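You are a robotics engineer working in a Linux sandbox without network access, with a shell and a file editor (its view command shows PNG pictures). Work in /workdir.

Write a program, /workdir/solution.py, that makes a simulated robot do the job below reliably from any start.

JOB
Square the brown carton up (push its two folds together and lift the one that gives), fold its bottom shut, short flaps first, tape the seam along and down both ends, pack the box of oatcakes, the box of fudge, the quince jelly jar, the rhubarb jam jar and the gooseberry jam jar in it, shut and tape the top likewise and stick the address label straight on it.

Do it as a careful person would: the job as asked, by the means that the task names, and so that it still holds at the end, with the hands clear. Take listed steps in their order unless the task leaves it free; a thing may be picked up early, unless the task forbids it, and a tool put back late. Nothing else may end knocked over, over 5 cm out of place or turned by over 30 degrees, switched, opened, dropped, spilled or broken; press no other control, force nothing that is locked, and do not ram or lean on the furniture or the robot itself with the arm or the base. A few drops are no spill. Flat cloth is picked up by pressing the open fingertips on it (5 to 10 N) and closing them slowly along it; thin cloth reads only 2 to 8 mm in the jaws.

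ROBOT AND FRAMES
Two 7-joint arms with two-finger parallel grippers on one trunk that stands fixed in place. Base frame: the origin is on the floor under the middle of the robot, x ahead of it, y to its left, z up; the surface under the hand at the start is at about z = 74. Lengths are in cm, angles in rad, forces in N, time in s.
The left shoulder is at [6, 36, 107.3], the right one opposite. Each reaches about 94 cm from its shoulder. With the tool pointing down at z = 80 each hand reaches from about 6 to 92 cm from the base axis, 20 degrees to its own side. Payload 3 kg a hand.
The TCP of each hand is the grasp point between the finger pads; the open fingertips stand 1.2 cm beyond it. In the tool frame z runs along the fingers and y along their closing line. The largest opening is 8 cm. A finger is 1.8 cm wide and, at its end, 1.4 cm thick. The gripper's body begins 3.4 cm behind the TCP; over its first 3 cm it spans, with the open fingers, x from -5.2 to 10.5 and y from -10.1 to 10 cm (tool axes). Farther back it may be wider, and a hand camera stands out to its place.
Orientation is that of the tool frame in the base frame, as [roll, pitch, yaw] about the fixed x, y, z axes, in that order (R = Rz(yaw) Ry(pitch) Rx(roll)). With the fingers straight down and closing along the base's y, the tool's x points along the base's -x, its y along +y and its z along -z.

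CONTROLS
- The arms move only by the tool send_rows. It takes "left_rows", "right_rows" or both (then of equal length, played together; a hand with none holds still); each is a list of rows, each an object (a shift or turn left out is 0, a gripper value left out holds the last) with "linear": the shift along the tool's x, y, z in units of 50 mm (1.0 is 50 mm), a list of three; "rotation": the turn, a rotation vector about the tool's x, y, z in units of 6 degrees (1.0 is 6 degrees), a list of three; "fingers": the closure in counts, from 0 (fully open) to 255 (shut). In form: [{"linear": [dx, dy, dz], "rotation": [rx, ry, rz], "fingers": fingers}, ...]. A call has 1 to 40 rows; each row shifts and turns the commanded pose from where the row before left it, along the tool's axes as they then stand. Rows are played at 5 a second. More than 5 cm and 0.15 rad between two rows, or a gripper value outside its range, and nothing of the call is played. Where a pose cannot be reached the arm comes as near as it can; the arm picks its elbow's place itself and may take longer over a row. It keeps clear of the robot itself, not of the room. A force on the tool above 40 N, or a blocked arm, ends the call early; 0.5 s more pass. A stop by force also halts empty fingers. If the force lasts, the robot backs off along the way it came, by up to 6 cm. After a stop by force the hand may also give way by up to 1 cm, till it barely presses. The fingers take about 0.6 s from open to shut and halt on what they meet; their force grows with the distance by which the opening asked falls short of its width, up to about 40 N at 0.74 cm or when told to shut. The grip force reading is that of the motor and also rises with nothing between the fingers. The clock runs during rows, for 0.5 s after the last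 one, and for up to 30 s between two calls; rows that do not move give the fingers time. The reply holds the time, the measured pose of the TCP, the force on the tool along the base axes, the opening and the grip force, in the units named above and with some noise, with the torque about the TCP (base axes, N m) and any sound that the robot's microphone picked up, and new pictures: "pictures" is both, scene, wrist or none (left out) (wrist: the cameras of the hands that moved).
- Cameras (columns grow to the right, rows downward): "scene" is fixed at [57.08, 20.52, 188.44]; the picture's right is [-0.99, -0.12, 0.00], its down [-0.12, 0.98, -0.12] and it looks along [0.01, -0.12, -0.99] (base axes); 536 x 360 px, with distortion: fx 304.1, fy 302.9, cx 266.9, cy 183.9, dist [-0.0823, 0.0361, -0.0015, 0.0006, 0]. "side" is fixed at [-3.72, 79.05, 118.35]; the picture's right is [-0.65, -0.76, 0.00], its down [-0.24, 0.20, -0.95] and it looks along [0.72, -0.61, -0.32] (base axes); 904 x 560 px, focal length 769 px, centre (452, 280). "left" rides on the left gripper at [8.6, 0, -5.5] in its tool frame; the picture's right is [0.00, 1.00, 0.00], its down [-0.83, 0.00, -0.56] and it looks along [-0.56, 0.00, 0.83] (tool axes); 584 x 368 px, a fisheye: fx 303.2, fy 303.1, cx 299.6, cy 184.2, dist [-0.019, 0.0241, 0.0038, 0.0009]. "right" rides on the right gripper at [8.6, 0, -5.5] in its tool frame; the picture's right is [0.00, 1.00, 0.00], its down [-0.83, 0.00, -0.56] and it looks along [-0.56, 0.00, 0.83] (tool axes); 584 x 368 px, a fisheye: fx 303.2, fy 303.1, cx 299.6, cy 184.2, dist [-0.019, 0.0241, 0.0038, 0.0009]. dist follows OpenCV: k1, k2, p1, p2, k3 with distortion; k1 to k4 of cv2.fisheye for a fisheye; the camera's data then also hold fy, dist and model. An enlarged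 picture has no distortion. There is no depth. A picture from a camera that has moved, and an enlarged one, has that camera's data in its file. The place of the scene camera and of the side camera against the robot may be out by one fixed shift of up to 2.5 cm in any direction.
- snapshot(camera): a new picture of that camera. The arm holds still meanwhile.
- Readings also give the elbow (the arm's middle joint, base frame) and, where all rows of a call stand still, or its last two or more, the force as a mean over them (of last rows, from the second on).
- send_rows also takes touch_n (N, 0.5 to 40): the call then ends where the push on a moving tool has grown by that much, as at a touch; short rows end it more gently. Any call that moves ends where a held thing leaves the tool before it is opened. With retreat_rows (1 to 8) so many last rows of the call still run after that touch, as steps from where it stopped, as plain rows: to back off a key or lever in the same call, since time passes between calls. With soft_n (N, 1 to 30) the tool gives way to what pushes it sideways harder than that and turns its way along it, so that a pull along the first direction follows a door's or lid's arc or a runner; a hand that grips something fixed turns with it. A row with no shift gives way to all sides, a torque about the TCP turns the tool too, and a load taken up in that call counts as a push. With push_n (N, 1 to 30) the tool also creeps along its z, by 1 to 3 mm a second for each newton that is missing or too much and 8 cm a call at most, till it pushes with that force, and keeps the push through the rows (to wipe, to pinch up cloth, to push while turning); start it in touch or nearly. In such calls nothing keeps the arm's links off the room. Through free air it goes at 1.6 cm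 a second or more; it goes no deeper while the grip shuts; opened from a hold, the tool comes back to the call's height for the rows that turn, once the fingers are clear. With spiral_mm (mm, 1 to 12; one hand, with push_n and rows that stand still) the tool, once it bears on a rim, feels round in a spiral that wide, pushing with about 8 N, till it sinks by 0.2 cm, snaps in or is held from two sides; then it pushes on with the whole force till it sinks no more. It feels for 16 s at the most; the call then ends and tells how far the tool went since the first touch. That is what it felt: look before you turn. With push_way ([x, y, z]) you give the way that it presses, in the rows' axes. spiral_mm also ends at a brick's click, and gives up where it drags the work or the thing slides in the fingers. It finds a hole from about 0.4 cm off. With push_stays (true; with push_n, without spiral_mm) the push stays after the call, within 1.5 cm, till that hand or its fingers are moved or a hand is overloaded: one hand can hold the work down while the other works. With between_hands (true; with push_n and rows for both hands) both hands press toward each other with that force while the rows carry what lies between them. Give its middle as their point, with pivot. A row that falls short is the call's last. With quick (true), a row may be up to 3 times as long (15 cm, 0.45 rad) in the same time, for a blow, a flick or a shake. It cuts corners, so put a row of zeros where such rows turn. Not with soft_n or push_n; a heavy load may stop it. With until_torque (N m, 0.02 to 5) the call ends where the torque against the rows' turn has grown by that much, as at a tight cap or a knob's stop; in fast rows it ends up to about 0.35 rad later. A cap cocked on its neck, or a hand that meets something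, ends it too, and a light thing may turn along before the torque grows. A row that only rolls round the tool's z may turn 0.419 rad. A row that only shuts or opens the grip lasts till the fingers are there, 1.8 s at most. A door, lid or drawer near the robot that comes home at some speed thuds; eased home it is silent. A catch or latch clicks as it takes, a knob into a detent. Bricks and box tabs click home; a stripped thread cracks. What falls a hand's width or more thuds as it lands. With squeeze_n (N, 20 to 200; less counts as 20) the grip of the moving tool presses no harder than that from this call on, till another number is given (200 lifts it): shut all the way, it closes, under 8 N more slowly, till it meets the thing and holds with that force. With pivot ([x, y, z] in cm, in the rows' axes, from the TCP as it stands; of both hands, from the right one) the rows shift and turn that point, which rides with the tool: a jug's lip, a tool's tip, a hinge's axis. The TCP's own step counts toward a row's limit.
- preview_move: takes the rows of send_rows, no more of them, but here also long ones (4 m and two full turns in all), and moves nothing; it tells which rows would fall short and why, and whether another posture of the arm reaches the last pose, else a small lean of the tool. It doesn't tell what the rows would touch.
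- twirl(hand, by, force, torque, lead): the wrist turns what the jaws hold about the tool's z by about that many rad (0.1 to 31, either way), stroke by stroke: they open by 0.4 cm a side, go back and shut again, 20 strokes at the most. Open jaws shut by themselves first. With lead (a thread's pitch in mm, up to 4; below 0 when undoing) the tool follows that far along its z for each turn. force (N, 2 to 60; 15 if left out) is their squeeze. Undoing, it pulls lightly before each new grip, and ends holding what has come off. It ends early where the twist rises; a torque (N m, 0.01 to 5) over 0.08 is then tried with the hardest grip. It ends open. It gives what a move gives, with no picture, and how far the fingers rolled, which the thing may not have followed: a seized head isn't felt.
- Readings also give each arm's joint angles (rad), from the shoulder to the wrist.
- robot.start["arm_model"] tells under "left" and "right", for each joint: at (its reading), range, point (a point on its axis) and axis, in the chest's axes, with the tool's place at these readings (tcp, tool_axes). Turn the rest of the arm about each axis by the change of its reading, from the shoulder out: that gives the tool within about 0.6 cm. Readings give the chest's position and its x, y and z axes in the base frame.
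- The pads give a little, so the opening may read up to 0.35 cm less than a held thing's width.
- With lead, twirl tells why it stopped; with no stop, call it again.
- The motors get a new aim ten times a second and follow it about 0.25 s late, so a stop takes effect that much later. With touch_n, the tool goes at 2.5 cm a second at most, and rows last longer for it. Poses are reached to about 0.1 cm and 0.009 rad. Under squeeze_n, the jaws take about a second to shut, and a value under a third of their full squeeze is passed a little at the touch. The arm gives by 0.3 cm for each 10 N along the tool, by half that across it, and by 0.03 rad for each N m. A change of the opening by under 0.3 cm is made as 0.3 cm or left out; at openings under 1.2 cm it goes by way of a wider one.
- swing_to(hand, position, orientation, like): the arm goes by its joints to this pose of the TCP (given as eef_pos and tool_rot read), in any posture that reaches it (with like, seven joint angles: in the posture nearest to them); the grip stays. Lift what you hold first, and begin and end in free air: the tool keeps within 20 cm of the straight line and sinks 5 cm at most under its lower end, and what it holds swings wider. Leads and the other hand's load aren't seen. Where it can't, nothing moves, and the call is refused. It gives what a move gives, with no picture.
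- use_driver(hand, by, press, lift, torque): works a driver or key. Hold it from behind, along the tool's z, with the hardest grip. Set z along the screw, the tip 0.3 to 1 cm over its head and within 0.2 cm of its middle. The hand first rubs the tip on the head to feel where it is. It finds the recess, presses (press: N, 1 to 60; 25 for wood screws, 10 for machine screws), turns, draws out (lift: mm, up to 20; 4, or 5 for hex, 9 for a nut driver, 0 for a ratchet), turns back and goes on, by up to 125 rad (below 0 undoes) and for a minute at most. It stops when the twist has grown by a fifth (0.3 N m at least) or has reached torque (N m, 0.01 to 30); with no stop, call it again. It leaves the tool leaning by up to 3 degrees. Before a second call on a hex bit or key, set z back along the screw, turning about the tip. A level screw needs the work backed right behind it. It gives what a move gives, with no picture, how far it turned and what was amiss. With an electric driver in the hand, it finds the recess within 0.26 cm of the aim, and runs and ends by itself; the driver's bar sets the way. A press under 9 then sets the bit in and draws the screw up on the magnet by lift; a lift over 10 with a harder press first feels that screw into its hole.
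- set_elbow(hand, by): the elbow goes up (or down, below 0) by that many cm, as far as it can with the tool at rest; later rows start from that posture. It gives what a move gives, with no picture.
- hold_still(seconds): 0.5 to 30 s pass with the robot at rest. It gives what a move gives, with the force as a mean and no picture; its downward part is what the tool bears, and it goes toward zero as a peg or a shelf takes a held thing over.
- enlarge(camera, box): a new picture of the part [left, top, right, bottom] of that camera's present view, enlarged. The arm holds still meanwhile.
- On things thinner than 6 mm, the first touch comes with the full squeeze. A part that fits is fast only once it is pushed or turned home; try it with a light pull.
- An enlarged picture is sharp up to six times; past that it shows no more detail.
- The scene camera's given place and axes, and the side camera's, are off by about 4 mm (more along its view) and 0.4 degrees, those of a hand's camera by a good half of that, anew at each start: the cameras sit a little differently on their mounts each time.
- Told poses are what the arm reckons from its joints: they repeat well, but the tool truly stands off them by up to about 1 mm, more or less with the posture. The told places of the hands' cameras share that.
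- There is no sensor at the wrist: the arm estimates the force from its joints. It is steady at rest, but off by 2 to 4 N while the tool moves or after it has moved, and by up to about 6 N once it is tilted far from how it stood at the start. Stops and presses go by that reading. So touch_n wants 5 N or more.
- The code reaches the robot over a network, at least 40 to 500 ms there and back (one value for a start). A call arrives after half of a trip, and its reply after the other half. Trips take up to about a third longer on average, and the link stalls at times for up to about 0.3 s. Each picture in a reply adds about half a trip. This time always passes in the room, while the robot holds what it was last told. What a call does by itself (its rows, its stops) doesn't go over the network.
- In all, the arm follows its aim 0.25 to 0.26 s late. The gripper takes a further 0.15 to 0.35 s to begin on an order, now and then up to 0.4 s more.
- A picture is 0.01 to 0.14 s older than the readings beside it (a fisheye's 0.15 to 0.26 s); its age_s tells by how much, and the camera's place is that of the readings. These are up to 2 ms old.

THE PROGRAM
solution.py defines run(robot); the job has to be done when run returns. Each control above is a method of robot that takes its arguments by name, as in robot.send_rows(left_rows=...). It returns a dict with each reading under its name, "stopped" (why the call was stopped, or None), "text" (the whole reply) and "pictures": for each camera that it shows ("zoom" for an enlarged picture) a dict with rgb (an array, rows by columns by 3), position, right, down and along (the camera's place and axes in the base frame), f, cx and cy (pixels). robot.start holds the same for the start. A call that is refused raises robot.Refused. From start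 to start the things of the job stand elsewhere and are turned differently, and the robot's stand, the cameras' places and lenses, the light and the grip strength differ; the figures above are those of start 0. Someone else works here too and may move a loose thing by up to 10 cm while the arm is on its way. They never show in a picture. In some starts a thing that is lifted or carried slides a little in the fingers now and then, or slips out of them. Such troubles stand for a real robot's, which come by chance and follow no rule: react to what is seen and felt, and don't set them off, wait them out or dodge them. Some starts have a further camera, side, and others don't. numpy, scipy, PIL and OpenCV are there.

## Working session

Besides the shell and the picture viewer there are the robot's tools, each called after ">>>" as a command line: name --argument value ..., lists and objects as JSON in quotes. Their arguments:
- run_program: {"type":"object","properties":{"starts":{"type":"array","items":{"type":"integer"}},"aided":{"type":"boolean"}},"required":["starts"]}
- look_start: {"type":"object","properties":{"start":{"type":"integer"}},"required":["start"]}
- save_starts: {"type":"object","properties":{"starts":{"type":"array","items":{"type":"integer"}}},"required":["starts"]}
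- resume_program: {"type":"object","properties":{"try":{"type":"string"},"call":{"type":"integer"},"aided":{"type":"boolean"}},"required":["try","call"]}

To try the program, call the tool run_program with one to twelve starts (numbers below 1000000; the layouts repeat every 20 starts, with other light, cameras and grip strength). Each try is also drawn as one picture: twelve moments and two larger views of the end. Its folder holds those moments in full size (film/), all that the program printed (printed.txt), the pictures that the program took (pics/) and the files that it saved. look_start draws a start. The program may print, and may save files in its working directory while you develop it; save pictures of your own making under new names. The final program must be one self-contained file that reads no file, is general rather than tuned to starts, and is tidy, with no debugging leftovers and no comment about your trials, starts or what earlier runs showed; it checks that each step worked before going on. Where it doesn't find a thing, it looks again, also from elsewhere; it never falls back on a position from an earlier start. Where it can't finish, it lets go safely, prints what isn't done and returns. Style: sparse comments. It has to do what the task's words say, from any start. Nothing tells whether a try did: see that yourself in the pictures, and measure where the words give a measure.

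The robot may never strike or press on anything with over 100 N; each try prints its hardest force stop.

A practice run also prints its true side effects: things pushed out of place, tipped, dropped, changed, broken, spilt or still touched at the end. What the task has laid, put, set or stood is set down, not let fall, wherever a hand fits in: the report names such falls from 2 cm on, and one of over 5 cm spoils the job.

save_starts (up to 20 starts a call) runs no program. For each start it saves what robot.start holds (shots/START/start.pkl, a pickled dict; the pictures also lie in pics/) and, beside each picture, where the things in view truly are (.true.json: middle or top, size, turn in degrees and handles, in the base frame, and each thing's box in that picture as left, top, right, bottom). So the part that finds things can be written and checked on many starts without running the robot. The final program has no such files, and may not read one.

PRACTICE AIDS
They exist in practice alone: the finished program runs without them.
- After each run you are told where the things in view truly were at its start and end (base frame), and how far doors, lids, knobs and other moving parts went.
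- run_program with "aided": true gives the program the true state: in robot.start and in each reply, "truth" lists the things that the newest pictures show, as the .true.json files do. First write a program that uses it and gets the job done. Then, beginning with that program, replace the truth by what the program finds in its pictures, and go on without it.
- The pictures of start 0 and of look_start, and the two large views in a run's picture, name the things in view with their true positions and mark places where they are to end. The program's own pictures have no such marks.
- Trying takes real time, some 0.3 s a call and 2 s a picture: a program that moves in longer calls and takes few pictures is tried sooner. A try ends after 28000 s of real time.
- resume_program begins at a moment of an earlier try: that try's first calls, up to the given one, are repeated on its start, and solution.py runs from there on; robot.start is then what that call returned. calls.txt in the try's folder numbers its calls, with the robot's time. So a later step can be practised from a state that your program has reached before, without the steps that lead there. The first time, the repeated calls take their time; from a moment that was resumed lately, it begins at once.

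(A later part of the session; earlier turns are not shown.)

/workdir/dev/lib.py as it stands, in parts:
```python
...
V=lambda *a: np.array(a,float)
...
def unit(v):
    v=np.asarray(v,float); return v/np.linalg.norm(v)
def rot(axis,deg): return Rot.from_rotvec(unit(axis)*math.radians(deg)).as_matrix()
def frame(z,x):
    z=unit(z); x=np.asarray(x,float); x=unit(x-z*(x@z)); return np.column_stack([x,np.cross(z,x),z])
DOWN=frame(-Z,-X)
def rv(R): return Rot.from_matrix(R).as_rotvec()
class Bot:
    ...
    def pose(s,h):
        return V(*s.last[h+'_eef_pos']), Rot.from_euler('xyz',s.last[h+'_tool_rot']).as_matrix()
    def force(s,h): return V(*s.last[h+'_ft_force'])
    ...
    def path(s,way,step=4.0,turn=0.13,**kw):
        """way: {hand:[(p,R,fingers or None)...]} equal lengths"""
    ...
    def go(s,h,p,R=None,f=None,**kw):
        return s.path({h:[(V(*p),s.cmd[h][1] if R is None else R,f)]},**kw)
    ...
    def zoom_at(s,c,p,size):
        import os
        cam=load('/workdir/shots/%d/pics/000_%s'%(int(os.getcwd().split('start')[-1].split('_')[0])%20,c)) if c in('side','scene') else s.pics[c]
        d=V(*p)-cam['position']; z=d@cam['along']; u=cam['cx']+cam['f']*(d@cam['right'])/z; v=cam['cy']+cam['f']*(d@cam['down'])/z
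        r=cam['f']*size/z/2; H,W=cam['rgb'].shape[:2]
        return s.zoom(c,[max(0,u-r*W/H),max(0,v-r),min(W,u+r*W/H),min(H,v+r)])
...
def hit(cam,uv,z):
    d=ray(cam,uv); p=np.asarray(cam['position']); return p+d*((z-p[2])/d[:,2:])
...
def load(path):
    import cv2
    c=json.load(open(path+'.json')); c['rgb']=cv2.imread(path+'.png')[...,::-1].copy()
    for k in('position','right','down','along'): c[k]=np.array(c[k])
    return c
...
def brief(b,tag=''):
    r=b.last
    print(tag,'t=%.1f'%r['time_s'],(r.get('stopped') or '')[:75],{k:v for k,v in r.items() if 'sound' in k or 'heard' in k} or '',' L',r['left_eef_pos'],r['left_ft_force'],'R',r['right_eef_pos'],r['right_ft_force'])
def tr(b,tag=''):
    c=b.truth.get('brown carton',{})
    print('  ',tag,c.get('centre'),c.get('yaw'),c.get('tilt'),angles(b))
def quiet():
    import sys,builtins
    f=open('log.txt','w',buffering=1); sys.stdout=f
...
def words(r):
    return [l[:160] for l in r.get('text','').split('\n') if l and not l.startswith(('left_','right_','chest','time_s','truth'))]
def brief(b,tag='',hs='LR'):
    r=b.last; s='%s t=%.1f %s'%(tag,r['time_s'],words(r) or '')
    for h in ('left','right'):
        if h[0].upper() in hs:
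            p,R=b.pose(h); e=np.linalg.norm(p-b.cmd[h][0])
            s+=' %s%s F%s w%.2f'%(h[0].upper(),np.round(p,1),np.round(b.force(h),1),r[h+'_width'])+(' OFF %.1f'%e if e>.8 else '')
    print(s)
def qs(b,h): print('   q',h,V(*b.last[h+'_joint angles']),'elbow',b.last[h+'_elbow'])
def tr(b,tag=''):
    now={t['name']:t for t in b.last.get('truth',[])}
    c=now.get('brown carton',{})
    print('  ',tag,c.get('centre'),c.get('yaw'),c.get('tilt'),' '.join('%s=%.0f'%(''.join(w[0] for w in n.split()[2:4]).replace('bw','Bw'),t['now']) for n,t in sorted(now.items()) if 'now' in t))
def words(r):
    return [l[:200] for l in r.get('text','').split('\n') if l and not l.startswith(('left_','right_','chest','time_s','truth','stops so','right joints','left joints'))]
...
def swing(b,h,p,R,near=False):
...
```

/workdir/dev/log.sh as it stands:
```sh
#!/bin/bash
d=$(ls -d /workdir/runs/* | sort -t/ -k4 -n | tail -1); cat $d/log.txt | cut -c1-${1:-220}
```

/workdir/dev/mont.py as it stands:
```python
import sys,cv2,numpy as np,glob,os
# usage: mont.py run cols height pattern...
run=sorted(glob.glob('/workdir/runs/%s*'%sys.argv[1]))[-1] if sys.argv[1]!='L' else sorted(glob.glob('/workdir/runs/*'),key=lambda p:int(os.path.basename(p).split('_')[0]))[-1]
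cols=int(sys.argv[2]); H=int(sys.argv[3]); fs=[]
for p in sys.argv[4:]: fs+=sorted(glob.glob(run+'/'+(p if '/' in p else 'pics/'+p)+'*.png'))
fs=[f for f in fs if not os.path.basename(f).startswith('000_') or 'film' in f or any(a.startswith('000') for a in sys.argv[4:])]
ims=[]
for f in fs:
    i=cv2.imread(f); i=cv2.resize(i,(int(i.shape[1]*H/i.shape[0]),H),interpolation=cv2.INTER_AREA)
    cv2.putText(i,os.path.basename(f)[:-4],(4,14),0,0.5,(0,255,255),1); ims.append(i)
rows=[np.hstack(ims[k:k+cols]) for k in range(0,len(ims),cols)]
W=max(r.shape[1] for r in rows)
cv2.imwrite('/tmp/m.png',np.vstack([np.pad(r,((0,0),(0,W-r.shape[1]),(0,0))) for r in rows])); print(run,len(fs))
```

```bash
cd /workdir; dev/log.sh 260; rm /tmp/m.png; python3 dev/mont.py L 3 380 '09*zoom' '1*zoom'
```

```text
[50.05  1.15 90.7 ] [49.3 -6.  90.7] [50.8  8.3 90.7]
held t=109.8  L[50.2  3.6 91.8] F[-1.3 -0.1  2.7] w8.00 R[ 54.  -11.3 102.7] F[-1.5 -3.1 -0.8] w1.76
    [50.8, 8.3, 85.9] 177.0 90 bb=-2 Bw=93 fb=-0 ft=1 lb=89 lw=87 rb=90 rw=87
-5 t=112.2  L[50.2  3.6 91.8] F[-1.   0.6  2.9] w8.00 R[54.2 -8.6 97.1] F[ 0.4 -2.   0.3] w1.76
    [50.8, 8.3, 85.9] 177.0 90 bb=-2 Bw=93 fb=-0 ft=1 lb=89 lw=87 rb=89 rw=87
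20 t=113.5  L[50.2  3.6 91.9] F[-0.6  2.3  3.1] w8.00 R[54.3 -6.1 96.9] F[-2.2 -3.6 -1.7] w1.76
    [50.6, 9.2, 85.9] 180.0 90 bb=7 Bw=93 fb=-0 ft=2 lb=89 lw=87 rb=89 rw=87
50 t=115.7 ['right hand out of reach, approached as far as the arm can: row 3 (row 3: the arm would meet the other arm; short by 0.7 cm and 0.0 rad)'] L[50.2  3.6 91.9] F[0.1 2.5 3.1] w8.00 R[54.5 -4.8 96.4] F[-0.3 -5.7  3.3] w1.76 OFF 1.7
    [50.4, 10.4, 85.9] -178.0 90 bb=9 Bw=93 fb=-0 ft=6 lb=88 lw=87 rb=89 rw=87
70 t=116.5 ['right hand out of reach, approached as far as the arm can: row 1 (row 1: the arm would meet the other arm; short by 0.5 cm and 0.0 rad)'] L[50.2  3.6 91.9] F[0.  2.3 3.1] w8.00 R[54.5 -4.8 96.4] F[-0.5 -5.8  3.4] w1.76 OFF 3.4
    [50.4, 10.4, 85.9] -178.0 90 bb=9 Bw=93 fb=-0 ft=6 lb=88 lw=87 rb=89 rw=87
left up t=117.4 ['left hand out of reach, approached as far as the arm can: row 1 (row 1: the arm would meet the other arm; short by 1.8 cm and 0.0 rad)'] L[50.2  3.6 91.9] F[0.  2.3 3.1] w8.00 OFF 8.8 R[54.5 -4.8 96.4] F[-0.5 -5.8  3.4] w1.76 OFF 3.4
    [50.4, 10.4, 85.9] -178.0 90 bb=9 Bw=93 fb=-0 ft=6 lb=88 lw=87 rb=89 rw=87
88 t=118.2 ['right hand out of reach, approached as far as the arm can: row 1 (row 1: the arm would meet the other arm; short by 0.7 cm and 0.0 rad)'] L[50.2  3.6 91.9] F[0.1 2.3 3.2] w8.00 OFF 8.8 R[54.5 -4.8 96.4] F[-0.4 -5.9  3.3] w1.76 OFF 4.6
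    [50.4, 10.4, 85.9] -178.0 90 bb=9 Bw=93 fb=-0 ft=6 lb=88 lw=87 rb=89 rw=87
91 t=118.9  L[50.2  3.6 91.9] F[0.  2.4 3.1] w8.00 OFF 8.8 R[54.5 -4.8 96.4] F[-0.5 -5.9  3.3] w1.76 OFF 4.8
    [50.4, 10.4, 85.9] -178.0 90 bb=9 Bw=93 fb=-0 ft=6 lb=88 lw=87 rb=89 rw=87
94 t=119.7  L[50.2  3.6 91.9] F[0.1 2.4 3.1] w8.00 OFF 8.8 R[54.5 -4.8 96.4] F[-0.5 -5.8  3.3] w1.76 OFF 5.0
    [50.4, 10.4, 85.9] -178.0 90 bb=9 Bw=93 fb=-0 ft=6 lb=88 lw=87 rb=89 rw=87
 t=122.8 ['stopped in row 13 (left hand): the force on the tool passed its limit at 49 N (the readings are from after the stop); the commanded pose is now the measured one'] L[42.3  9.8 95.1] F[-0.6  1.4  0.2] w3.62 R[54.4 -4.8 96.2] F[-1.5 -2.6 -1.5] w1.76
   q left [-0.61 -0.72  1.43  2.66  1.07  0.55 -0.46] elbow [-5.8, 17.89, 131.8]
-3 t=124.1  L[42.8  7.7 96.8] F[-0.6  0.8 -0.5] w3.62 R[54.5 -4.8 96.2] F[-0.4 -1.  -1.6] w1.76
    [44.9, 16.1, 85.9] -155.0 90 bb=-0 Bw=93 fb=1 lb=57 lw=87 rb=57 rt=-0 rw=87
20 t=125.3  L[42.7  5.8 96.6] F[-0.7  1.1  0.2] w3.62 R[54.5 -4.8 96.2] F[-1.6 -0.8 -1.2] w1.76
    [44.9, 16.1, 85.9] -155.0 90 bb=-0 Bw=93 fb=1 lb=57 lw=87 rb=57 rt=-0 rw=87
50 t=126.7  L[42.5  3.6 95.6] F[-1.5  1.2 -0.6] w3.62 R[54.5 -4.8 96.2] F[-0.8 -0.4 -1. ] w1.76
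    [44.9, 16.1, 85.9] -155.0 90 bb=-0 bt=-0 Bw=93 fb=1 lb=57 rb=57 rt=-0 rw=87
80 t=128.0  L[42.5  2.  93.6] F[-1.   2.1  5.5] w3.62 R[54.5 -4.8 96.2] F[-1.1 -1.6 -1.4] w1.76
    [44.8, 15.1, 85.9] -154.0 90 bb=-3 bt=3 Bw=93 fb=-4 lb=57 rb=70 rt=-0 rw=87
88 t=128.8  L[42.5  1.7 92.9] F[-0.4  1.9  5.8] w3.62 R[54.5 -4.8 96.2] F[-1.1 -1.7 -1.5] w1.76
    [44.7, 14.8, 85.9] -154.0 90 bb=-3 bt=3 Bw=93 fb=-6 lb=57 rb=78 rt=-0 rw=87
91 t=129.5  L[42.5  1.7 92.7] F[-0.2  2.2  7.3] w3.62 R[54.5 -4.8 96.2] F[-1.1 -1.7 -1.4] w1.76
    [44.7, 14.8, 85.9] -154.0 90 bb=-3 bt=3 Bw=93 fb=-6 lb=57 rb=80 rt=-0 rw=87
94 t=130.3  L[42.5  1.6 92.5] F[0.1 1.8 7.6] w3.62 R[54.5 -4.8 96.2] F[-1.2 -1.7 -1.4] w1.76
    [44.7, 14.7, 85.9] -154.0 90 bb=-3 bt=3 Bw=93 fb=-7 lb=57 rb=83 rt=-0 rw=87
 t=134.0  L[42.5  1.6 92.4] F[-1.5  1.7  5. ] w3.62 R[ 50. -25. 105.] F[-1.4 -0.5  0.1] w8.00
    [44.7, 14.7, 85.9] -154.0 90 bb=-2 bt=3 Bw=93 fb=-7 lb=57 rb=84 rt=-0 rw=87
None
/workdir/runs/020_start10 3
```

View /tmp/m.png

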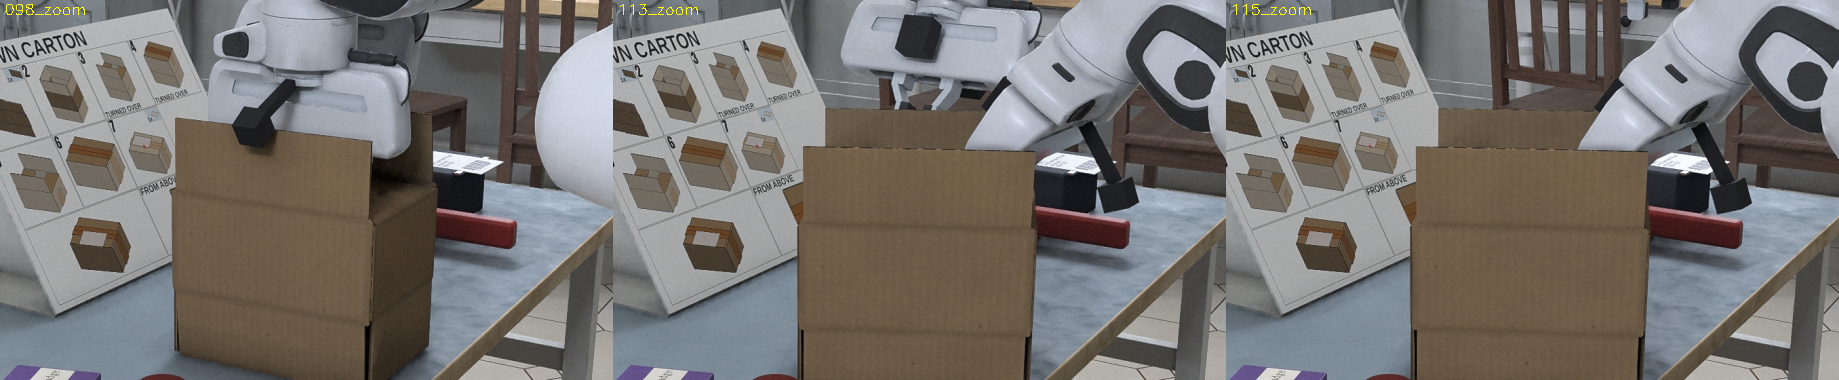

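```bash
cd /workdir
cat > solution.py <<'E'
import sys,os,re
sys.path.insert(0,'/workdir/dev')
from lib import *
def rows(cur,poses):
    p,R=cur; out=[]
    for q,S in poses:
        out.append({'linear':list(R.T@(q-p)/5),'rotation':list(rv(R.T@S)/math.radians(6))}); p,R=q,S
    return out
def run(robot):
    quiet()
    b=Bot(robot)
    b.path({'left':[(V(50,20,105),frame(-Z,Y),0)],'right':[(V(50,-20,105),frame(-Z,-Y),200)]})
    first=True
    def test(name,RL,RR,dx,dz):
        nonlocal first
        L=V(50,3,95)
        ls=[(L+Y*10,RL),(L,RL)]+[(L,RL)]*30
        rs=[(L+V(dx,-30,dz),RR),(L+V(dx,-22,dz),RR)]+[(L+V(dx,-22+k,dz),RR) for k in range(1,31)]
        r=robot.preview_move(left_rows=rows(b.cmd['left'],ls),right_rows=rows(b.cmd['right'],rs))
        w=words(r)
        if first: print(r['text'][:900]); first=False
        print(name,dx,dz,[x[:200] for x in w][:2])
    for tl in (0,15,35,55):
        for tr_,dz in ((0,7),(20,7),(30,5),(45,5),(60,4),(30,0),(45,0)):
            test('tl%d tr%d'%(tl,tr_),rot(X,-tl)@frame(-Z,Y),rot(X,tr_)@frame(-Z,-Y),0,dz)
    for dx in (10,13,16):
        test('hold35 tr30',rot(Y,-35)@DOWN,rot(X,30)@frame(-Z,-Y),dx,0)
E
```

```text
(no output)
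```

>>> run_program --starts '[10]' --aided true

```text
start 10: the program ran to its end; ended at 5 s after 32 calls; force stops 0; side effects: none; picture: runs/021_start10/film.png
truly, at the start (base frame, cm): brown carton middle [50.5, -1.3, 74.2], turned -94.0 degrees; box of oatcakes middle [65.4, 41.2, 77.4], turned -73.0 degrees; brown carton inside top [46.3, -1.0, 81.3], turned -94.0 degrees; box of fudge middle [59.1, 31.9, 77.1], turned -73.0 degrees; quince jelly jar middle [46.0, 37.8, 77.5], turned -73.0 degrees; rhubarb jam jar middle [49.7, 29.5, 77.5], turned -73.0 degrees; gooseberry jam jar middle [54.6, 40.5, 77.5], turned -73.0 degrees; address label middle [55.2, -48.4, 81.5], turned -92.0 degrees; preserves tray middle [56.4, 36.4, 74.5], turned -73.0 degrees; brown carton left bottom flap middle [42.7, 2.3, 74.8], turned to 0.0 degrees (shut 90.0, open 0.0); brown carton front bottom flap middle [42.1, -0.7, 74.2], turned to 0.0 degrees (shut 90.0, open 0.0); brown carton back bottom flap middle [41.1, -14.6, 75.1], turned to 0.0 degrees (shut 90.0, open 0.0); brown carton left wall middle [50.7, 1.7, 74.8], turned to 2.0 degrees (shut 90.0, open 0.0); brown carton back wall middle [49.5, -15.2, 75.1], turned to 178.0 degrees (shut 90.0, open 0.0); brown carton right bottom flap middle [41.3, -17.7, 74.4], turned to -0.0 degrees (shut 90.0, open 0.0); brown carton left top flap middle [58.6, 1.1, 74.8], turned to 0.0 degrees (shut 90.0, open 0.0)
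truly, at the end (base frame, cm): brown carton middle [50.5, -1.3, 74.2], turned -94.0 degrees; box of oatcakes middle [65.4, 41.2, 77.4], turned -73.0 degrees; brown carton inside top [46.3, -1.0, 81.3], turned -94.0 degrees; box of fudge middle [59.1, 31.9, 77.1], turned -73.0 degrees; quince jelly jar middle [46.0, 37.8, 77.5], turned -73.0 degrees; rhubarb jam jar middle [49.7, 29.5, 77.5], turned -73.0 degrees; gooseberry jam jar middle [54.6, 40.5, 77.5], turned -73.0 degrees; address label middle [55.2, -48.4, 81.5], turned -92.0 degrees; brown carton back wall middle [49.5, -15.2, 75.1], turned to 178.0 degrees (shut 90.0, open 0.0); brown carton back top flap middle [57.8, -15.8, 75.1], turned to 0.0 degrees (shut 90.0, open 0.0); brown carton back bottom flap middle [41.1, -14.6, 75.1], turned to 0.0 degrees (shut 90.0, open 0.0); brown carton right bottom flap middle [41.3, -17.7, 74.4], turned to -0.0 degrees (shut 90.0, open 0.0); red tape gun middle [57.5, -34.3, 76.9], turned 0.0 degrees; brown carton left wall middle [50.7, 1.7, 74.8], turned to 2.0 degrees (shut 90.0, open 0.0); preserves tray middle [56.4, 36.4, 74.5], turned -73.0 degrees; brown carton left bottom flap middle [42.7, 2.3, 74.8], turned to 0.0 degrees (shut 90.0, open 0.0)
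truly, parts that move: brown carton left bottom flap turns from 90 (shut) to 0 (open) degrees: 0 at the start, 0 to 0 on the way, 0 at the end; brown carton front bottom flap turns from 90 (shut) to 0 (open) degrees: 0 at the start, 0 to 0 on the way, 0 at the end; brown carton back bottom flap turns from 90 (shut) to 0 (open) degrees: 0 at the start, 0 to 0 on the way, 0 at the end; brown carton left wall turns from 90 (shut) to 0 (open) degrees: 2 at the start, 2 to 2 on the way, 2 at the end; brown carton back wall turns from 90 (shut) to 0 (open) degrees: 178 at the start, 178 to 178 on the way, 178 at the end; brown carton right bottom flap turns from 90 (shut) to 0 (open) degrees: -0 at the start, -0 to -0 on the way, -0 at the end; brown carton left top flap turns from 90 (shut) to 0 (open) degrees: 0 at the start, 0 to 0 on the way, 0 at the end; brown carton back top flap turns from 90 (shut) to 0 (open) degrees: 0 at the start, 0 to 0 on the way, 0 at the end
```

```bash
cd /workdir; dev/log.sh 330
```

```text
right hand would fall short: row 14, 15, 16, 17, 18, 19, 20, 21, 22, 23, 24, 25, 26, 27, 28, 29, 30, 31, 32 (row 14: the arm would meet the other arm; short by 0.9 cm and 0.0 rad; no clear posture reaches the last pose from here; it does with the tool turned by [0.192, 0.192, 0.0] rad about the base axes)
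tl0 tr0 0 7 ['right hand would fall short: row 14, 15, 16, 17, 18, 19, 20, 21, 22, 23, 24, 25, 26, 27, 28, 29, 30, 31, 32 (row 14: the arm would meet the other arm; short by 0.9 cm and 0.0 rad; no clear posture rea']
tl0 tr20 0 7 ['right hand would fall short: row 18, 19, 20, 21, 22, 23, 24, 25, 26, 27, 28, 29, 30, 31, 32 (row 18: the arm would meet the other arm; short by 1.2 cm and 0.0 rad; another posture of the arm reaches t']
tl0 tr30 0 5 ['right hand would fall short: row 21, 22, 23, 24, 25, 26, 27, 28, 29, 30, 31, 32 (row 21: the arm would meet the other arm; short by 0.9 cm and 0.0 rad; another posture of the arm reaches the last pose']
tl0 tr45 0 5 ['right hand would fall short: row 24, 25, 26, 27, 28, 29, 30, 31, 32 (row 24: the arm would meet the other arm; short by 0.5 cm and 0.0 rad; another posture of the arm reaches the last pose)']
tl0 tr60 0 4 ['right hand would fall short: row 31, 32 (row 31: the arm would meet the other arm; short by 1.0 cm and 0.0 rad; another posture of the arm reaches the last pose)']
tl0 tr30 0 0 ['right hand would fall short: row 24, 25, 26, 27, 28, 29, 30, 31, 32 (row 24: the arm would meet the other arm; short by 1.1 cm and 0.0 rad; another posture of the arm reaches the last pose)']
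tl0 tr45 0 0 ['right hand would fall short: row 28, 29, 30, 31, 32 (row 28: the arm would meet the other arm; short by 1.0 cm and 0.0 rad; another posture of the arm reaches the last pose)']
tl15 tr0 0 7 ['right hand would fall short: row 20, 21, 22, 23, 24, 25, 26, 27, 28, 29, 30, 31, 32 (row 20: the arm would meet the other arm; short by 0.9 cm and 0.0 rad; no clear posture reaches the last pose from ']
tl15 tr20 0 7 ['right hand would fall short: row 22, 23, 24, 25, 26, 27, 28, 29, 30, 31, 32 (row 22: the arm would meet the other arm; short by 0.7 cm and 0.0 rad; another posture of the arm reaches the last pose)']
tl15 tr30 0 5 ['right hand would fall short: row 26, 27, 28, 29, 30, 31, 32 (row 26: the arm would meet the other arm; short by 0.9 cm and 0.0 rad; another posture of the arm reaches the last pose)']
tl15 tr45 0 5 ['right hand would fall short: row 29, 30, 31, 32 (row 29: the arm would meet the other arm; short by 0.8 cm and 0.0 rad; another posture of the arm reaches the last pose)']
tl15 tr60 0 4 ['every row is in reach']
tl15 tr30 0 0 ['right hand would fall short: row 28, 29, 30, 31, 32 (row 28: the arm would meet the other arm; short by 0.9 cm and 0.0 rad; another posture of the arm reaches the last pose)']
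tl15 tr45 0 0 ['right hand would fall short: row 31, 32 (row 31: the arm would meet the other arm; short by 0.4 cm and 0.0 rad; another posture of the arm reaches the last pose)']
tl35 tr0 0 7 ['right hand would fall short: row 19, 20, 21, 22, 23, 24, 25, 26, 27, 28, 29, 30, 31, 32 (row 19: the arm would meet the other arm; short by 0.9 cm and 0.0 rad; no clear posture reaches the last pose f']
tl35 tr20 0 7 ['right hand would fall short: row 25, 26, 27, 28, 29, 30, 31, 32 (row 25: the arm would meet the other arm; short by 1.0 cm and 0.0 rad; another posture of the arm reaches the last pose)']
tl35 tr30 0 5 ['right hand would fall short: row 29, 30, 31, 32 (row 29: the arm would meet the other arm; short by 0.8 cm and 0.0 rad; another posture of the arm reaches the last pose)']
tl35 tr45 0 5 ['right hand would fall short: row 32 (row 32: the arm would meet the other arm; short by 1.0 cm and 0.0 rad; another posture of the arm reaches the last pose)']
tl35 tr60 0 4 ['every row is in reach']
tl35 tr30 0 0 ['right hand would fall short: row 32 (row 32: the arm would meet the other arm; short by 0.8 cm and 0.0 rad; another posture of the arm reaches the last pose)']
tl35 tr45 0 0 ['every row is in reach']
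tl55 tr0 0 7 ['right hand would fall short: row 25, 26, 27, 28, 29, 30, 31, 32 (row 25: the arm would meet the other arm; short by 1.1 cm and 0.0 rad; no clear posture reaches the last pose from here; it does with t']
tl55 tr20 0 7 ['right hand would fall short: row 29, 30, 31, 32 (row 29: the arm would meet the other arm; short by 0.4 cm and 0.0 rad; another posture of the arm reaches the last pose)']
tl55 tr30 0 5 ['every row is in reach']
tl55 tr45 0 5 ['every row is in reach']
tl55 tr60 0 4 ['every row is in reach']
tl55 tr30 0 0 ['every row is in reach']
tl55 tr45 0 0 ['every row is in reach']
hold35 tr30 10 0 ['every row is in reach']
hold35 tr30 13 0 ['every row is in reach']
hold35 tr30 16 0 ['every row is in reach']
```

```bash
cd /workdir
cat > solution.py <<'E'
import sys,os
sys.path.insert(0,'/workdir/dev')
from lib import *
def edge(H,d,th,pre,tilt,f):
    R=rot(np.cross(Z,d),-tilt)@frame(-Z,-d)
    t=math.radians(th); u=Z*math.cos(t)+d*math.sin(t); n=-d*math.cos(t)+Z*math.sin(t)
    if th+tilt<=90: return H+u*(7-pre)+n*.35-R[:,0]*.17-R[:,2]*1.2,R,f
    return H+u*(7-pre-.73)+n*.35-R[:,0]*.9-R[:,2]*1.2,R,f
def run(robot):
    quiet()
    b=Bot(robot); qs(b,'left'); qs(b,'right')
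    def geo():
        t=b.truth['brown carton back bottom flap']; t2=b.truth['brown carton front bottom flap']
        a=unit(V(*t['axis'])*V(1,1,0)); a*=np.sign(a[0]); d=np.cross(Z,a); H=V(*t['pivot']); H2=V(*t2['pivot'])
        return a,d,H,H2,(H+H2)/2
    a,d,H,H2,M=geo(); print(M,H,H2)
    RL=frame(-Z,d)
    b.go('left',M+d*6+Z*14,RL,0)
    swing(b,'left',M+d*2.4+Z*13,RL)
    swing(b,'right',*edge(H-d*5,d,0,-6,15,120)[:2])
    b.path({'left':[(M+d*2.4+Z*6,RL,0),(M+d*2.4+Z*1.1,RL,0)]},step=1.5); brief(b,'held'); tr(b)
    b.path({'right':[edge(H,d,0,-3,15,120),edge(H,d,0,-1,15,120)]})
    T=lambda th:np.interp(th,[0,50],[15,35]); PRE=lambda th:np.interp(th,[20,50],[.4,0.1])
    for ths in ([0],[5,10],[15,20],[28,36],[45,55]):
        b.path({'right':[edge(H,d,th,PRE(th),T(th),120) for th in ths]},step=.6); brief(b,ths[-1]); tr(b)
    b.zoom_at('side',V(50,2,90),36); qs(b,'left'); qs(b,'right')
    b.path({'left':[(M+d*2.6+Z*10,RL,0),(M+d*8+Z*12,RL,120)]},step=2); brief(b,'left up'); tr(b)
    for ths in ([65,75,85],[90],[93],[96],[80,65,50,35]):
        b.path({'right':[edge(H,d,th,.1,35,120) for th in ths]},step=.8); brief(b,ths[-1]); tr(b)
    b.path({'right':[(b.cmd['right'][0]+Z*4-d*3,b.cmd['right'][1],0),(V(50,-30,100),DOWN,0)]}); tr(b)
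    a,d,H,H2,M=geo()
    b.path({'left':[edge(H2,-d,0,-3,15,120),edge(H2,-d,0,-1,15,120)]})
    for ths in ([0],[5,10],[15,20],[28,36],[45,55],[65,75,85],[90],[80,65,50,35]):
        b.path({'left':[edge(H2,-d,th,PRE(th),T(th),120) for th in ths]},step=.7); brief(b,ths[-1],'L'); tr(b)
    b.go('left',b.cmd['left'][0]+Z*8); b.zoom_at('side',V(50,2,90),36)
    a,d,H,H2,M=geo()
    RH=rot(d,-35)@frame(-Z,-a)
    def hold(z,f): return M-a*7.5+Z*(z+.35)-RH@V(.9,0,1.2),RH,f
    swing(b,'left',*hold(14,0)[:2])
    b.path({'left':[hold(6,80)]})
    for z,f in ((3.5,80),(1.5,110),(.4,128),(0,128),(-.3,128)):
        b.path({'left':[hold(z,f)]},step=.7); brief(b,z,'L'); tr(b)
    b.zoom_at('side',V(50,2,90),36); qs(b,'left'); print(M,a)
E
```

```text
(no output)
```

>>> resume_program --try "runs/018_start10" --call 67 --aided true

```text
start 10: the program ran to its end; ended at 162 s after 37 calls; force stops 11, the hardest at 60 N; side effects: parcel back bottom is still touched; parcel front bottom is still touched; picture: runs/022_start10/film.png
truly, at the start (base frame, cm): brown carton middle [50.5, -1.3, 74.2], turned -94.0 degrees; box of oatcakes middle [65.4, 41.2, 77.4], turned -73.0 degrees; brown carton inside top [46.3, -1.0, 81.3], turned -94.0 degrees; box of fudge middle [59.1, 31.9, 77.1], turned -73.0 degrees; quince jelly jar middle [46.0, 37.8, 77.5], turned -73.0 degrees; rhubarb jam jar middle [49.7, 29.5, 77.5], turned -73.0 degrees; gooseberry jam jar middle [54.6, 40.5, 77.5], turned -73.0 degrees; address label middle [55.2, -48.4, 81.5], turned -92.0 degrees; preserves tray middle [56.4, 36.4, 74.5], turned -73.0 degrees; brown carton left bottom flap middle [42.7, 2.3, 74.8], turned to 0.0 degrees (shut 90.0, open 0.0); brown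 carton front bottom flap middle [42.1, -0.7, 74.2], turned to 0.0 degrees (shut 90.0, open 0.0); brown carton back bottom flap middle [41.1, -14.6, 75.1], turned to 0.0 degrees (shut 90.0, open 0.0); brown carton left wall middle [50.7, 1.7, 74.8], turned to 2.0 degrees (shut 90.0, open 0.0); brown carton back wall middle [49.5, -15.2, 75.1], turned to 178.0 degrees (shut 90.0, open 0.0); brown carton right bottom flap middle [41.3, -17.7, 74.4], turned to -0.0 degrees (shut 90.0, open 0.0); brown carton left top flap middle [58.6, 1.1, 74.8], turned to 0.0 degrees (shut 90.0, open 0.0)
truly, at the end (base frame, cm): brown carton middle [51.1, 8.4, 85.9], turned -173.0 degrees; box of oatcakes middle [65.4, 41.2, 77.4], turned -73.0 degrees; brown carton inside top [52.0, 1.3, 90.1], turned -173.0 degrees; box of fudge middle [59.1, 31.9, 77.1], turned -73.0 degrees; quince jelly jar middle [46.0, 37.8, 77.5], turned -73.0 degrees; rhubarb jam jar middle [49.7, 29.5, 77.5], turned -73.0 degrees; gooseberry jam jar middle [54.6, 40.5, 77.5], turned -73.0 degrees; address label middle [55.2, -48.4, 81.5], turned -92.0 degrees; brown carton right bottom flap middle [45.4, 0.5, 91.0], turned to 78.7 degrees (shut 90.0, open 0.0); brown carton right wall middle [41.9, 0.0, 85.9], turned to 89.9 degrees (shut 90.0, open 0.0); brown carton back bottom flap middle [52.8, -4.9, 94.2], turned to 15.4 degrees (shut 90.0, open 0.0); brown carton front bottom flap middle [51.2, 7.9, 94.2], turned to 9.3 degrees (shut 90.0, open 0.0); brown carton back wall middle [53.0, -5.8, 85.9], turned to 90.1 degrees (shut 90.0, open 0.0); brown carton left bottom flap middle [58.7, 2.2, 91.0], turned to 78.8 degrees (shut 90.0, open 0.0); brown carton right top flap middle [41.9, 0.0, 77.9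], turned to -0.0 degrees (shut 90.0, open 0.0); brown carton left wall middle [62.1, 2.6, 85.9], turned to 89.9 degrees (shut 90.0, open 0.0)
truly, parts that move: brown carton left bottom flap turns from 90 (shut) to 0 (open) degrees: 0 at the start, 0 to 97.1 on the way, 78.8 at the end; brown carton front bottom flap turns from 90 (shut) to 0 (open) degrees: 0 at the start, -0.5 to 21.8 on the way, 9.3 at the end; brown carton back bottom flap turns from 90 (shut) to 0 (open) degrees: 0 at the start, -1.5 to 68.4 on the way, 15.4 at the end; brown carton left wall turns from 90 (shut) to 0 (open) degrees: 2 at the start, 2 to 89.9 on the way, 89.9 at the end; brown carton back wall turns from 90 (shut) to 0 (open) degrees: 178 at the start, 90.1 to 178 on the way, 90.1 at the end; brown carton right bottom flap turns from 90 (shut) to 0 (open) degrees: -0 at the start, -0 to 95.2 on the way, 78.7 at the end; brown carton left top flap turns from 90 (shut) to 0 (open) degrees: 0 at the start, 0 to 0 on the way, 0 at the end; brown carton right wall turns from 90 (shut) to 0 (open) degrees: 87.1 at the start, 87.1 to 89.9 on the way, 89.9 at the end
```

```bash
cd /workdir; dev/log.sh 200; rm /tmp/m.png; python3 dev/mont.py L 3 380 '09*zoom' '1*zoom'
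```

```text
   q left [-1.45 -0.53  1.89  1.92  0.56  1.11 -1.36] elbow [11.52, 17.11, 133.4]
   q right [ 0.53 -0.46 -0.24  2.5  -0.12  1.09  0.38] elbow [1.22, -41.08, 139.2]
[50.05  1.15 90.7 ] [49.3 -6.  90.7] [50.8  8.3 90.7]
   swing left e0.000 [ 0.63  0.04  0.    2.12 -0.    0.99 -1.  ] got [ 0.34  0.04  0.3   2.11 -0.01  0.99 -0.99] t=109.2 
   swing right e0.000 [ 0.46 -0.19  0.    2.38  0.31  0.84 -1.24] got [ 0.47 -0.19 -0.01  2.38  0.3   0.84 -1.24] t=112.2 
held t=114.6  L[50.2  3.5 91.8] F[-0.7  1.2  4. ] w8.00 R[ 49.  -11.5 104.9] F[-0.9 -2.6 -0.5] w8.00
    [51.0, 8.3, 85.9] 177.0 90 bb=-2 Bw=93 fb=-0 ft=1 lb=89 lw=87 rb=89 rw=87
0 t=116.9  L[50.2  3.5 91.9] F[-0.2  0.2  3.2] w8.00 R[49.2 -6.5 99. ] F[-3.  -0.1 11.3] w4.20
    [51.0, 8.3, 85.9] 177.0 90 bb=-1 Bw=93 fb=-0 ft=1 lb=89 lw=87 rb=88 rw=87
10 t=117.9  L[50.2  3.6 91.9] F[-0.2  1.5  3.8] w8.00 R[49.3 -5.5 98.9] F[-2.  -1.6  8.7] w4.20
    [51.0, 8.3, 85.9] 177.0 90 bb=7 Bw=93 fb=-0 ft=1 lb=89 lw=87 rb=88 rw=87
20 t=118.9  L[50.2  3.6 91.9] F[0.4 1.5 3.2] w8.00 R[49.4 -4.4 98.7] F[-3.8 -4.6 11.9] w4.20
    [51.0, 8.3, 85.9] 177.0 90 bb=16 Bw=93 fb=-0 ft=1 lb=89 lw=87 rb=88 rw=87
36 t=121.3  L[50.2  3.6 91.8] F[0.3 3.1 2.5] w8.00 R[49.5 -2.9 98. ] F[-4.3 -5.8 12. ] w4.20
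    [51.0, 8.4, 85.9] 177.0 90 bb=31 Bw=93 fb=-0 ft=2 lb=90 lw=87 rb=89 rw=87
55 t=123.5  L[50.3  4.  91.5] F[ 0.2 11.  -3.1] w8.00 R[49.9 -1.5 96.4] F[ -0.8 -15.2  13.1] w4.20
    [51.0, 8.6, 85.9] 177.0 90 bb=48 Bw=92 fb=-0 ft=4 lb=93 lw=88 rb=92 rw=88
   q left [ 0.33  0.22  0.29  2.24 -0.05  0.68 -0.97] elbow [19.21, 29.0, 136.4]
   q right [-0.73  0.36  1.36  2.41  0.55  0.3  -1.46] elbow [20.89, -38.6, 136.2]
left up t=125.7 ['stopped in row 4 (right hand): the force on the tool passed its limit at 60 N (the readings are from after the stop) (hand on the other arm); the commanded pose is now the measured o
    [51.3, 11.1, 85.9] 176.0 90 bb=30 Bw=93 fb=-0 ft=3 lb=79 lw=87 rb=88 rw=87
85 t=127.5 ['stopped in row 7 (right hand): the force on the tool passed its limit at 46 N (the readings are from after the stop) (hand on the other arm); the commanded pose is now the measured one'] 
    [51.3, 11.6, 85.9] 176.0 90 bb=40 Bw=93 fb=-0 ft=3 lb=83 lw=87 rb=88 rw=87
90 t=129.1 ['stopped in row 5 (right hand): the force on the tool passed its limit at 48 N (the readings are from after the stop) (hand on the other arm); the commanded pose is now the measured one'] 
    [51.4, 11.9, 85.9] 176.0 90 bb=50 Bw=92 fb=-0 ft=4 lb=88 lw=88 rb=88 rw=88
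93 t=130.2  L[49.7  5.8 91.2] F[  4.2   4.1 -19.9] w8.00 OFF 1.0 R[50.   0.1 93.4] F[-1.6 -6.5 36.7] w4.20 OFF 1.2
    [51.4, 11.8, 85.9] 176.0 90 bb=68 Bw=92 fb=-0 ft=3 lb=97 lw=88 rb=95 rw=88
96 t=131.1 ['stopped in row 1 (right hand): the force on the tool passed its limit at 45 N (the readings are from after the stop) (hand on the other arm); the commanded pose is now the measured one'] 
    [51.4, 11.9, 85.9] 176.0 90 bb=65 Bw=92 fb=-0 ft=4 lb=96 lw=88 rb=94 rw=88
35 t=133.7  L[49.8  5.7 91.5] F[0.6 1.2 5. ] w8.00 R[49.5 -2.9 97.5] F[-1.2 -1.3 -2.4] w4.20
    [51.5, 11.8, 85.9] 176.0 90 bb=46 Bw=93 fb=-0 ft=2 lb=95 lw=87 rb=93 rw=87
    [51.4, 11.8, 85.9] 176.0 90 bb=46 Bw=93 fb=-0 ft=2 lb=95 lw=87 rb=93 rw=87
0 t=139.8  L[51.4 12.2 99.2] F[-5.9  1.2 19. ] w4.20
    [51.1, 12.5, 85.9] 177.0 90 bb=31 Bw=93 fb=-0 ft=1 lb=80 lw=87 rb=88 rw=87
10 t=140.7  L[51.4 11.1 99.2] F[-7.3  3.6 22.8] w4.20
    [51.1, 12.2, 85.9] 177.0 90 bb=28 Bw=92 fb=6 ft=-1 lb=80 lw=88 rb=87 rw=88
20 t=141.7  L[51.4 10.1 99. ] F[-5.9  3.1 24.7] w4.20 OFF 0.8
    [51.1, 12.2, 85.9] 177.0 90 bb=23 Bw=91 fb=16 ft=-1 lb=81 lw=89 rb=84 rw=89
36 t=143.0  L[51.3  8.6 98.7] F[-4.9  3.4 34.1] w4.26 OFF 1.2
    [51.1, 11.3, 85.8] 177.0 90 bb=21 Bw=90 fb=22 ft=-9 lb=82 lw=90 rb=82 rw=90
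55 t=143.9 ['stopped in row 2 (left hand): the force on the tool passed its limit at 42 N (the readings are from after the stop); the commanded pose is now the measured one'] L[51.6  8.2 99.1] F[ 1.  
    [51.3, 10.0, 85.9] 179.0 90 bb=22 Bw=90 fb=14 ft=-1 lb=82 lt=0 lw=90 rb=82 rw=90
85 t=145.3 ['stopped in row 4 (left hand): the force on the tool passed its limit at 50 N (the readings are from after the stop); the commanded pose is now the measured one'] L[51.8  7.6 99.1] F[ 1.7 
    [51.4, 9.4, 85.9] -179.0 90 bb=23 Bw=90 fb=14 ft=0 lb=82 lt=0 lw=90 rb=82 rw=90
90 t=146.6 ['stopped in row 4 (left hand): the force on the tool passed its limit at 50 N (the readings are from after the stop); the commanded pose is now the measured one'] L[52.   7.2 99. ] F[ 1.4 
    [51.6, 9.1, 85.9] -178.0 90 bb=24 Bw=90 fb=15 ft=0 lb=82 lt=0 lw=90 rb=82 rw=90
35 t=147.9 ['stopped in row 4 (left hand): the force on the tool passed its limit at 45 N (the readings are from after the stop); the commanded pose is now the measured one'] L[52.2  6.9 98.8] F[ 2.2 
    [51.8, 9.0, 85.9] -177.0 90 bb=25 Bw=90 fb=18 ft=0 lb=83 lw=90 rb=83 rw=90
   swing left e0.000 [ 0.56 -0.2   0.26  2.42 -0.74  0.65  1.45] got [ 0.57 -0.19  0.25  2.42 -0.74  0.65  1.45] t=154.0 
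3.5 t=156.8  L[44.7  0.3 96.8] F[ 0.7  2.3 16.9] w5.48 OFF 0.8
    [51.3, 7.8, 85.9] -174.0 90 bb=27 Bw=90 fb=9 lb=83 lw=90 rb=83 rt=-0 rw=90
1.5 t=158.0  L[44.6  0.3 94.9] F[-4.8  1.2 25.7] w4.56 OFF 0.9
    [51.1, 8.2, 85.9] -173.0 90 bb=18 Bw=90 fb=18 lb=80 lw=90 rb=81 rt=-0 rw=90
0.4 t=159.1 ['stopped in row 2 (left hand): the force on the tool passed its limit at 47 N (the readings are from after the stop); the commanded pose is now the measured one'] L[44.6  0.1 95. ] F[-2.7
    [51.2, 7.8, 85.9] -173.0 90 bb=18 Bw=90 fb=10 lb=80 lw=90 rb=80 rt=-0 rw=90
0 t=160.4 ['stopped in row 4 (left hand): the force on the tool passed its limit at 53 N (the readings are from after the stop); the commanded pose is now the measured one'] L[44.5 -0.1 94.9] F[-3.7 -
    [51.1, 8.5, 85.9] -173.0 90 bb=16 Bw=90 fb=9 lb=79 lw=90 rb=79 rt=-0 rw=90
-0.3 t=161.6 ['stopped in row 4 (left hand): the force on the tool passed its limit at 52 N (the readings are from after the stop); the commanded pose is now the measured one'] L[44.5 -0.2 94.9] F[-3.
    [51.1, 8.5, 85.9] -173.0 90 bb=16 Bw=90 fb=9 lb=79 lw=90 rb=79 rt=-0 rw=90
   q left [ 0.51  0.06  0.3   2.41 -1.08  0.57  1.78] elbow [13.3, 29.12, 138.39]
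[52.1   1.05 90.7 ] [ 1.    0.08 -0.  ]
/workdir/runs/022_start10 3
```

View /tmp/m.png

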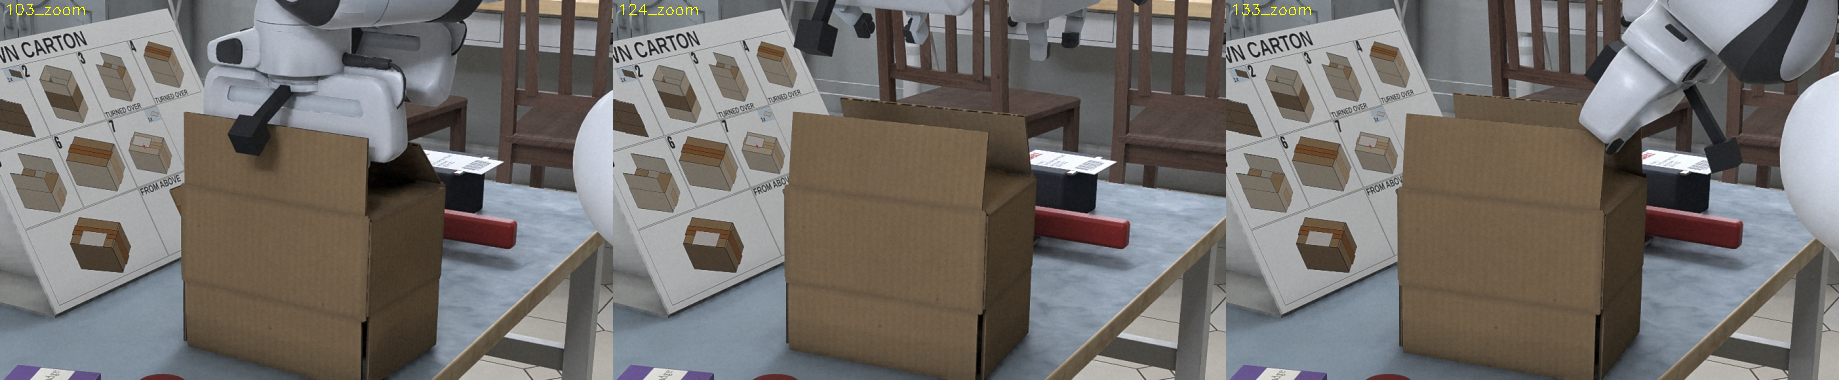

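```bash
cd /workdir
cat > solution.py <<'E'
import sys,os,re
sys.path.insert(0,'/workdir/dev')
from lib import *
def run(robot):
    quiet()
    b=Bot(robot); h='left'; y=14
    E=46
    def probe(R,depth,x0,name):
        z=74-depth+1.2
        b.go(h,(x0,y,b.cmd[h][0][2]),R); b.go(h,(x0,y,z),R); f0=b.force(h)
        b.go(h,(x0+8,y,z),R,step=.3,touch_n=7)
        p=b.pose(h)[0]; F=b.force(h)-f0
        print(name,depth,'x %.2f z %.2f'%(p[0],p[2]),F,b.last['stopped'] is not None)
        return p[0]
    b.go(h,(40,y,90),DOWN,255); b.go(h,(40,y,76),DOWN)
    x=probe(DOWN,.6,40,'-x')
    for dp in (3,4.3,5,6,8,10,12): x=probe(DOWN,dp,x-(4.5 if dp==5 else 2),'-x')
    b.go(h,(33,y,80)); R=frame(-Z,Y); b.go(h,(36,y,80),R); x=44
    for dp in (.4,1,1.5,2,3,3.8,4.3): x=probe(R,dp,x-1.5,'y')
    x-=8
    for dp in (4.9,6): x=probe(R,dp,x-1.5,'y')
    b.go(h,(33,y,80)); R=frame(-Z,X); b.go(h,(36,y,80),R); x=42
    for dp in (4.9,5.5): x=probe(R,dp,x-2,'+x')
    x-=7
    for dp in (6.1,6.6,8): x=probe(R,dp,x-2,'+x')
E
python3 - <<'E'
import sys; sys.path.insert(0,'/workdir/dev')
from lib import *
c=load('/workdir/shots/0/pics/000_scene'); print(hit(c,[(326,22),(298,340)],74))
E
```

```text
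[[ 42.59 -64.37  74.  ]
 [ 40.69  61.96  74.  ]]
```

>>> run_program --starts '[0]'

```text
start 0: the program ran to its end; ended at 105 s after 72 calls; force stops 12, the hardest at 74 N; side effects: none; picture: runs/023_start0/film.png
truly, at the start (base frame, cm): brown carton middle [63.1, 11.4, 74.2], turned -83.0 degrees; box of oatcakes middle [69.7, 50.8, 77.4], turned -41.0 degrees; brown carton inside top [58.9, 10.9, 81.3], turned -83.0 degrees; box of fudge middle [69.3, 39.6, 77.1], turned -41.0 degrees; quince jelly jar middle [55.1, 37.6, 77.5], turned -41.0 degrees; rhubarb jam jar middle [62.6, 32.5, 77.5], turned -41.0 degrees; gooseberry jam jar middle [61.0, 44.4, 77.5], turned -41.0 degrees; address label middle [59.2, -40.1, 81.5], turned -104.0 degrees; brown carton back bottom flap middle [56.6, -3.5, 75.1], turned to 0.0 degrees (shut 90.0, open 0.0); brown carton right bottom flap middle [57.4, -6.5, 74.4], turned to -0.0 degrees (shut 90.0, open 0.0); brown carton back wall middle [64.9, -2.4, 75.1], turned to 178.0 degrees (shut 90.0, open 0.0); red tape gun middle [60.2, -25.6, 76.9], turned 0.0 degrees; brown carton front bottom flap middle [54.8, 10.3, 74.2], turned to 0.0 degrees (shut 90.0, open 0.0); brown carton left bottom flap middle [54.8, 13.4, 74.8], turned to 0.0 degrees (shut 90.0, open 0.0); brown carton back top flap middle [73.2, -1.4, 75.1], turned to 0.0 degrees (shut 90.0, open 0.0); brown carton left wall middle [62.7, 14.4, 74.8], turned to 2.0 degrees (shut 90.0, open 0.0)
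truly, at the end (base frame, cm): brown carton middle [63.1, 11.4, 74.2], turned -83.0 degrees; box of oatcakes middle [69.7, 50.8, 77.4], turned -41.0 degrees; brown carton inside top [58.9, 10.9, 81.3], turned -83.0 degrees; box of fudge middle [69.3, 39.6, 77.1], turned -41.0 degrees; quince jelly jar middle [55.1, 37.6, 77.5], turned -41.0 degrees; rhubarb jam jar middle [62.6, 32.5, 77.5], turned -41.0 degrees; gooseberry jam jar middle [61.0, 44.4, 77.5], turned -41.0 degrees; address label middle [59.2, -40.1, 81.5], turned -104.0 degrees; brown carton left bottom flap middle [54.8, 13.4, 74.8], turned to 0.0 degrees (shut 90.0, open 0.0); brown carton front bottom flap middle [54.8, 10.3, 74.2], turned to 0.0 degrees (shut 90.0, open 0.0); brown carton left wall middle [62.7, 14.4, 74.8], turned to 2.0 degrees (shut 90.0, open 0.0); brown carton back bottom flap middle [56.6, -3.5, 75.1], turned to 0.0 degrees (shut 90.0, open 0.0); brown carton right bottom flap middle [57.4, -6.5, 74.4], turned to -0.0 degrees (shut 90.0, open 0.0); brown carton back wall middle [64.9, -2.4, 75.1], turned to 178.0 degrees (shut 90.0, open 0.0); red tape gun middle [60.2, -25.6, 76.9], turned 0.0 degrees; brown carton left top flap middle [70.6, 15.5, 74.8], turned to 0.0 degrees (shut 90.0, open 0.0)
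truly, parts that move: brown carton back bottom flap turns from 90 (shut) to 0 (open) degrees: 0 at the start, 0 to 0 on the way, 0 at the end; brown carton right bottom flap turns from 90 (shut) to 0 (open) degrees: -0 at the start, -0 to -0 on the way, -0 at the end; brown carton back wall turns from 90 (shut) to 0 (open) degrees: 178 at the start, 178 to 178 on the way, 178 at the end; brown carton front bottom flap turns from 90 (shut) to 0 (open) degrees: 0 at the start, 0 to 0 on the way, 0 at the end; brown carton left bottom flap turns from 90 (shut) to 0 (open) degrees: 0 at the start, 0 to 0 on the way, 0 at the end; brown carton back top flap turns from 90 (shut) to 0 (open) degrees: 0 at the start, 0 to 0 on the way, 0 at the end; brown carton left wall turns from 90 (shut) to 0 (open) degrees: 2 at the start, 2 to 2 on the way, 2 at the end; brown carton left top flap turns from 90 (shut) to 0 (open) degrees: 0 at the start, 0 to 0 on the way, 0 at the end
```

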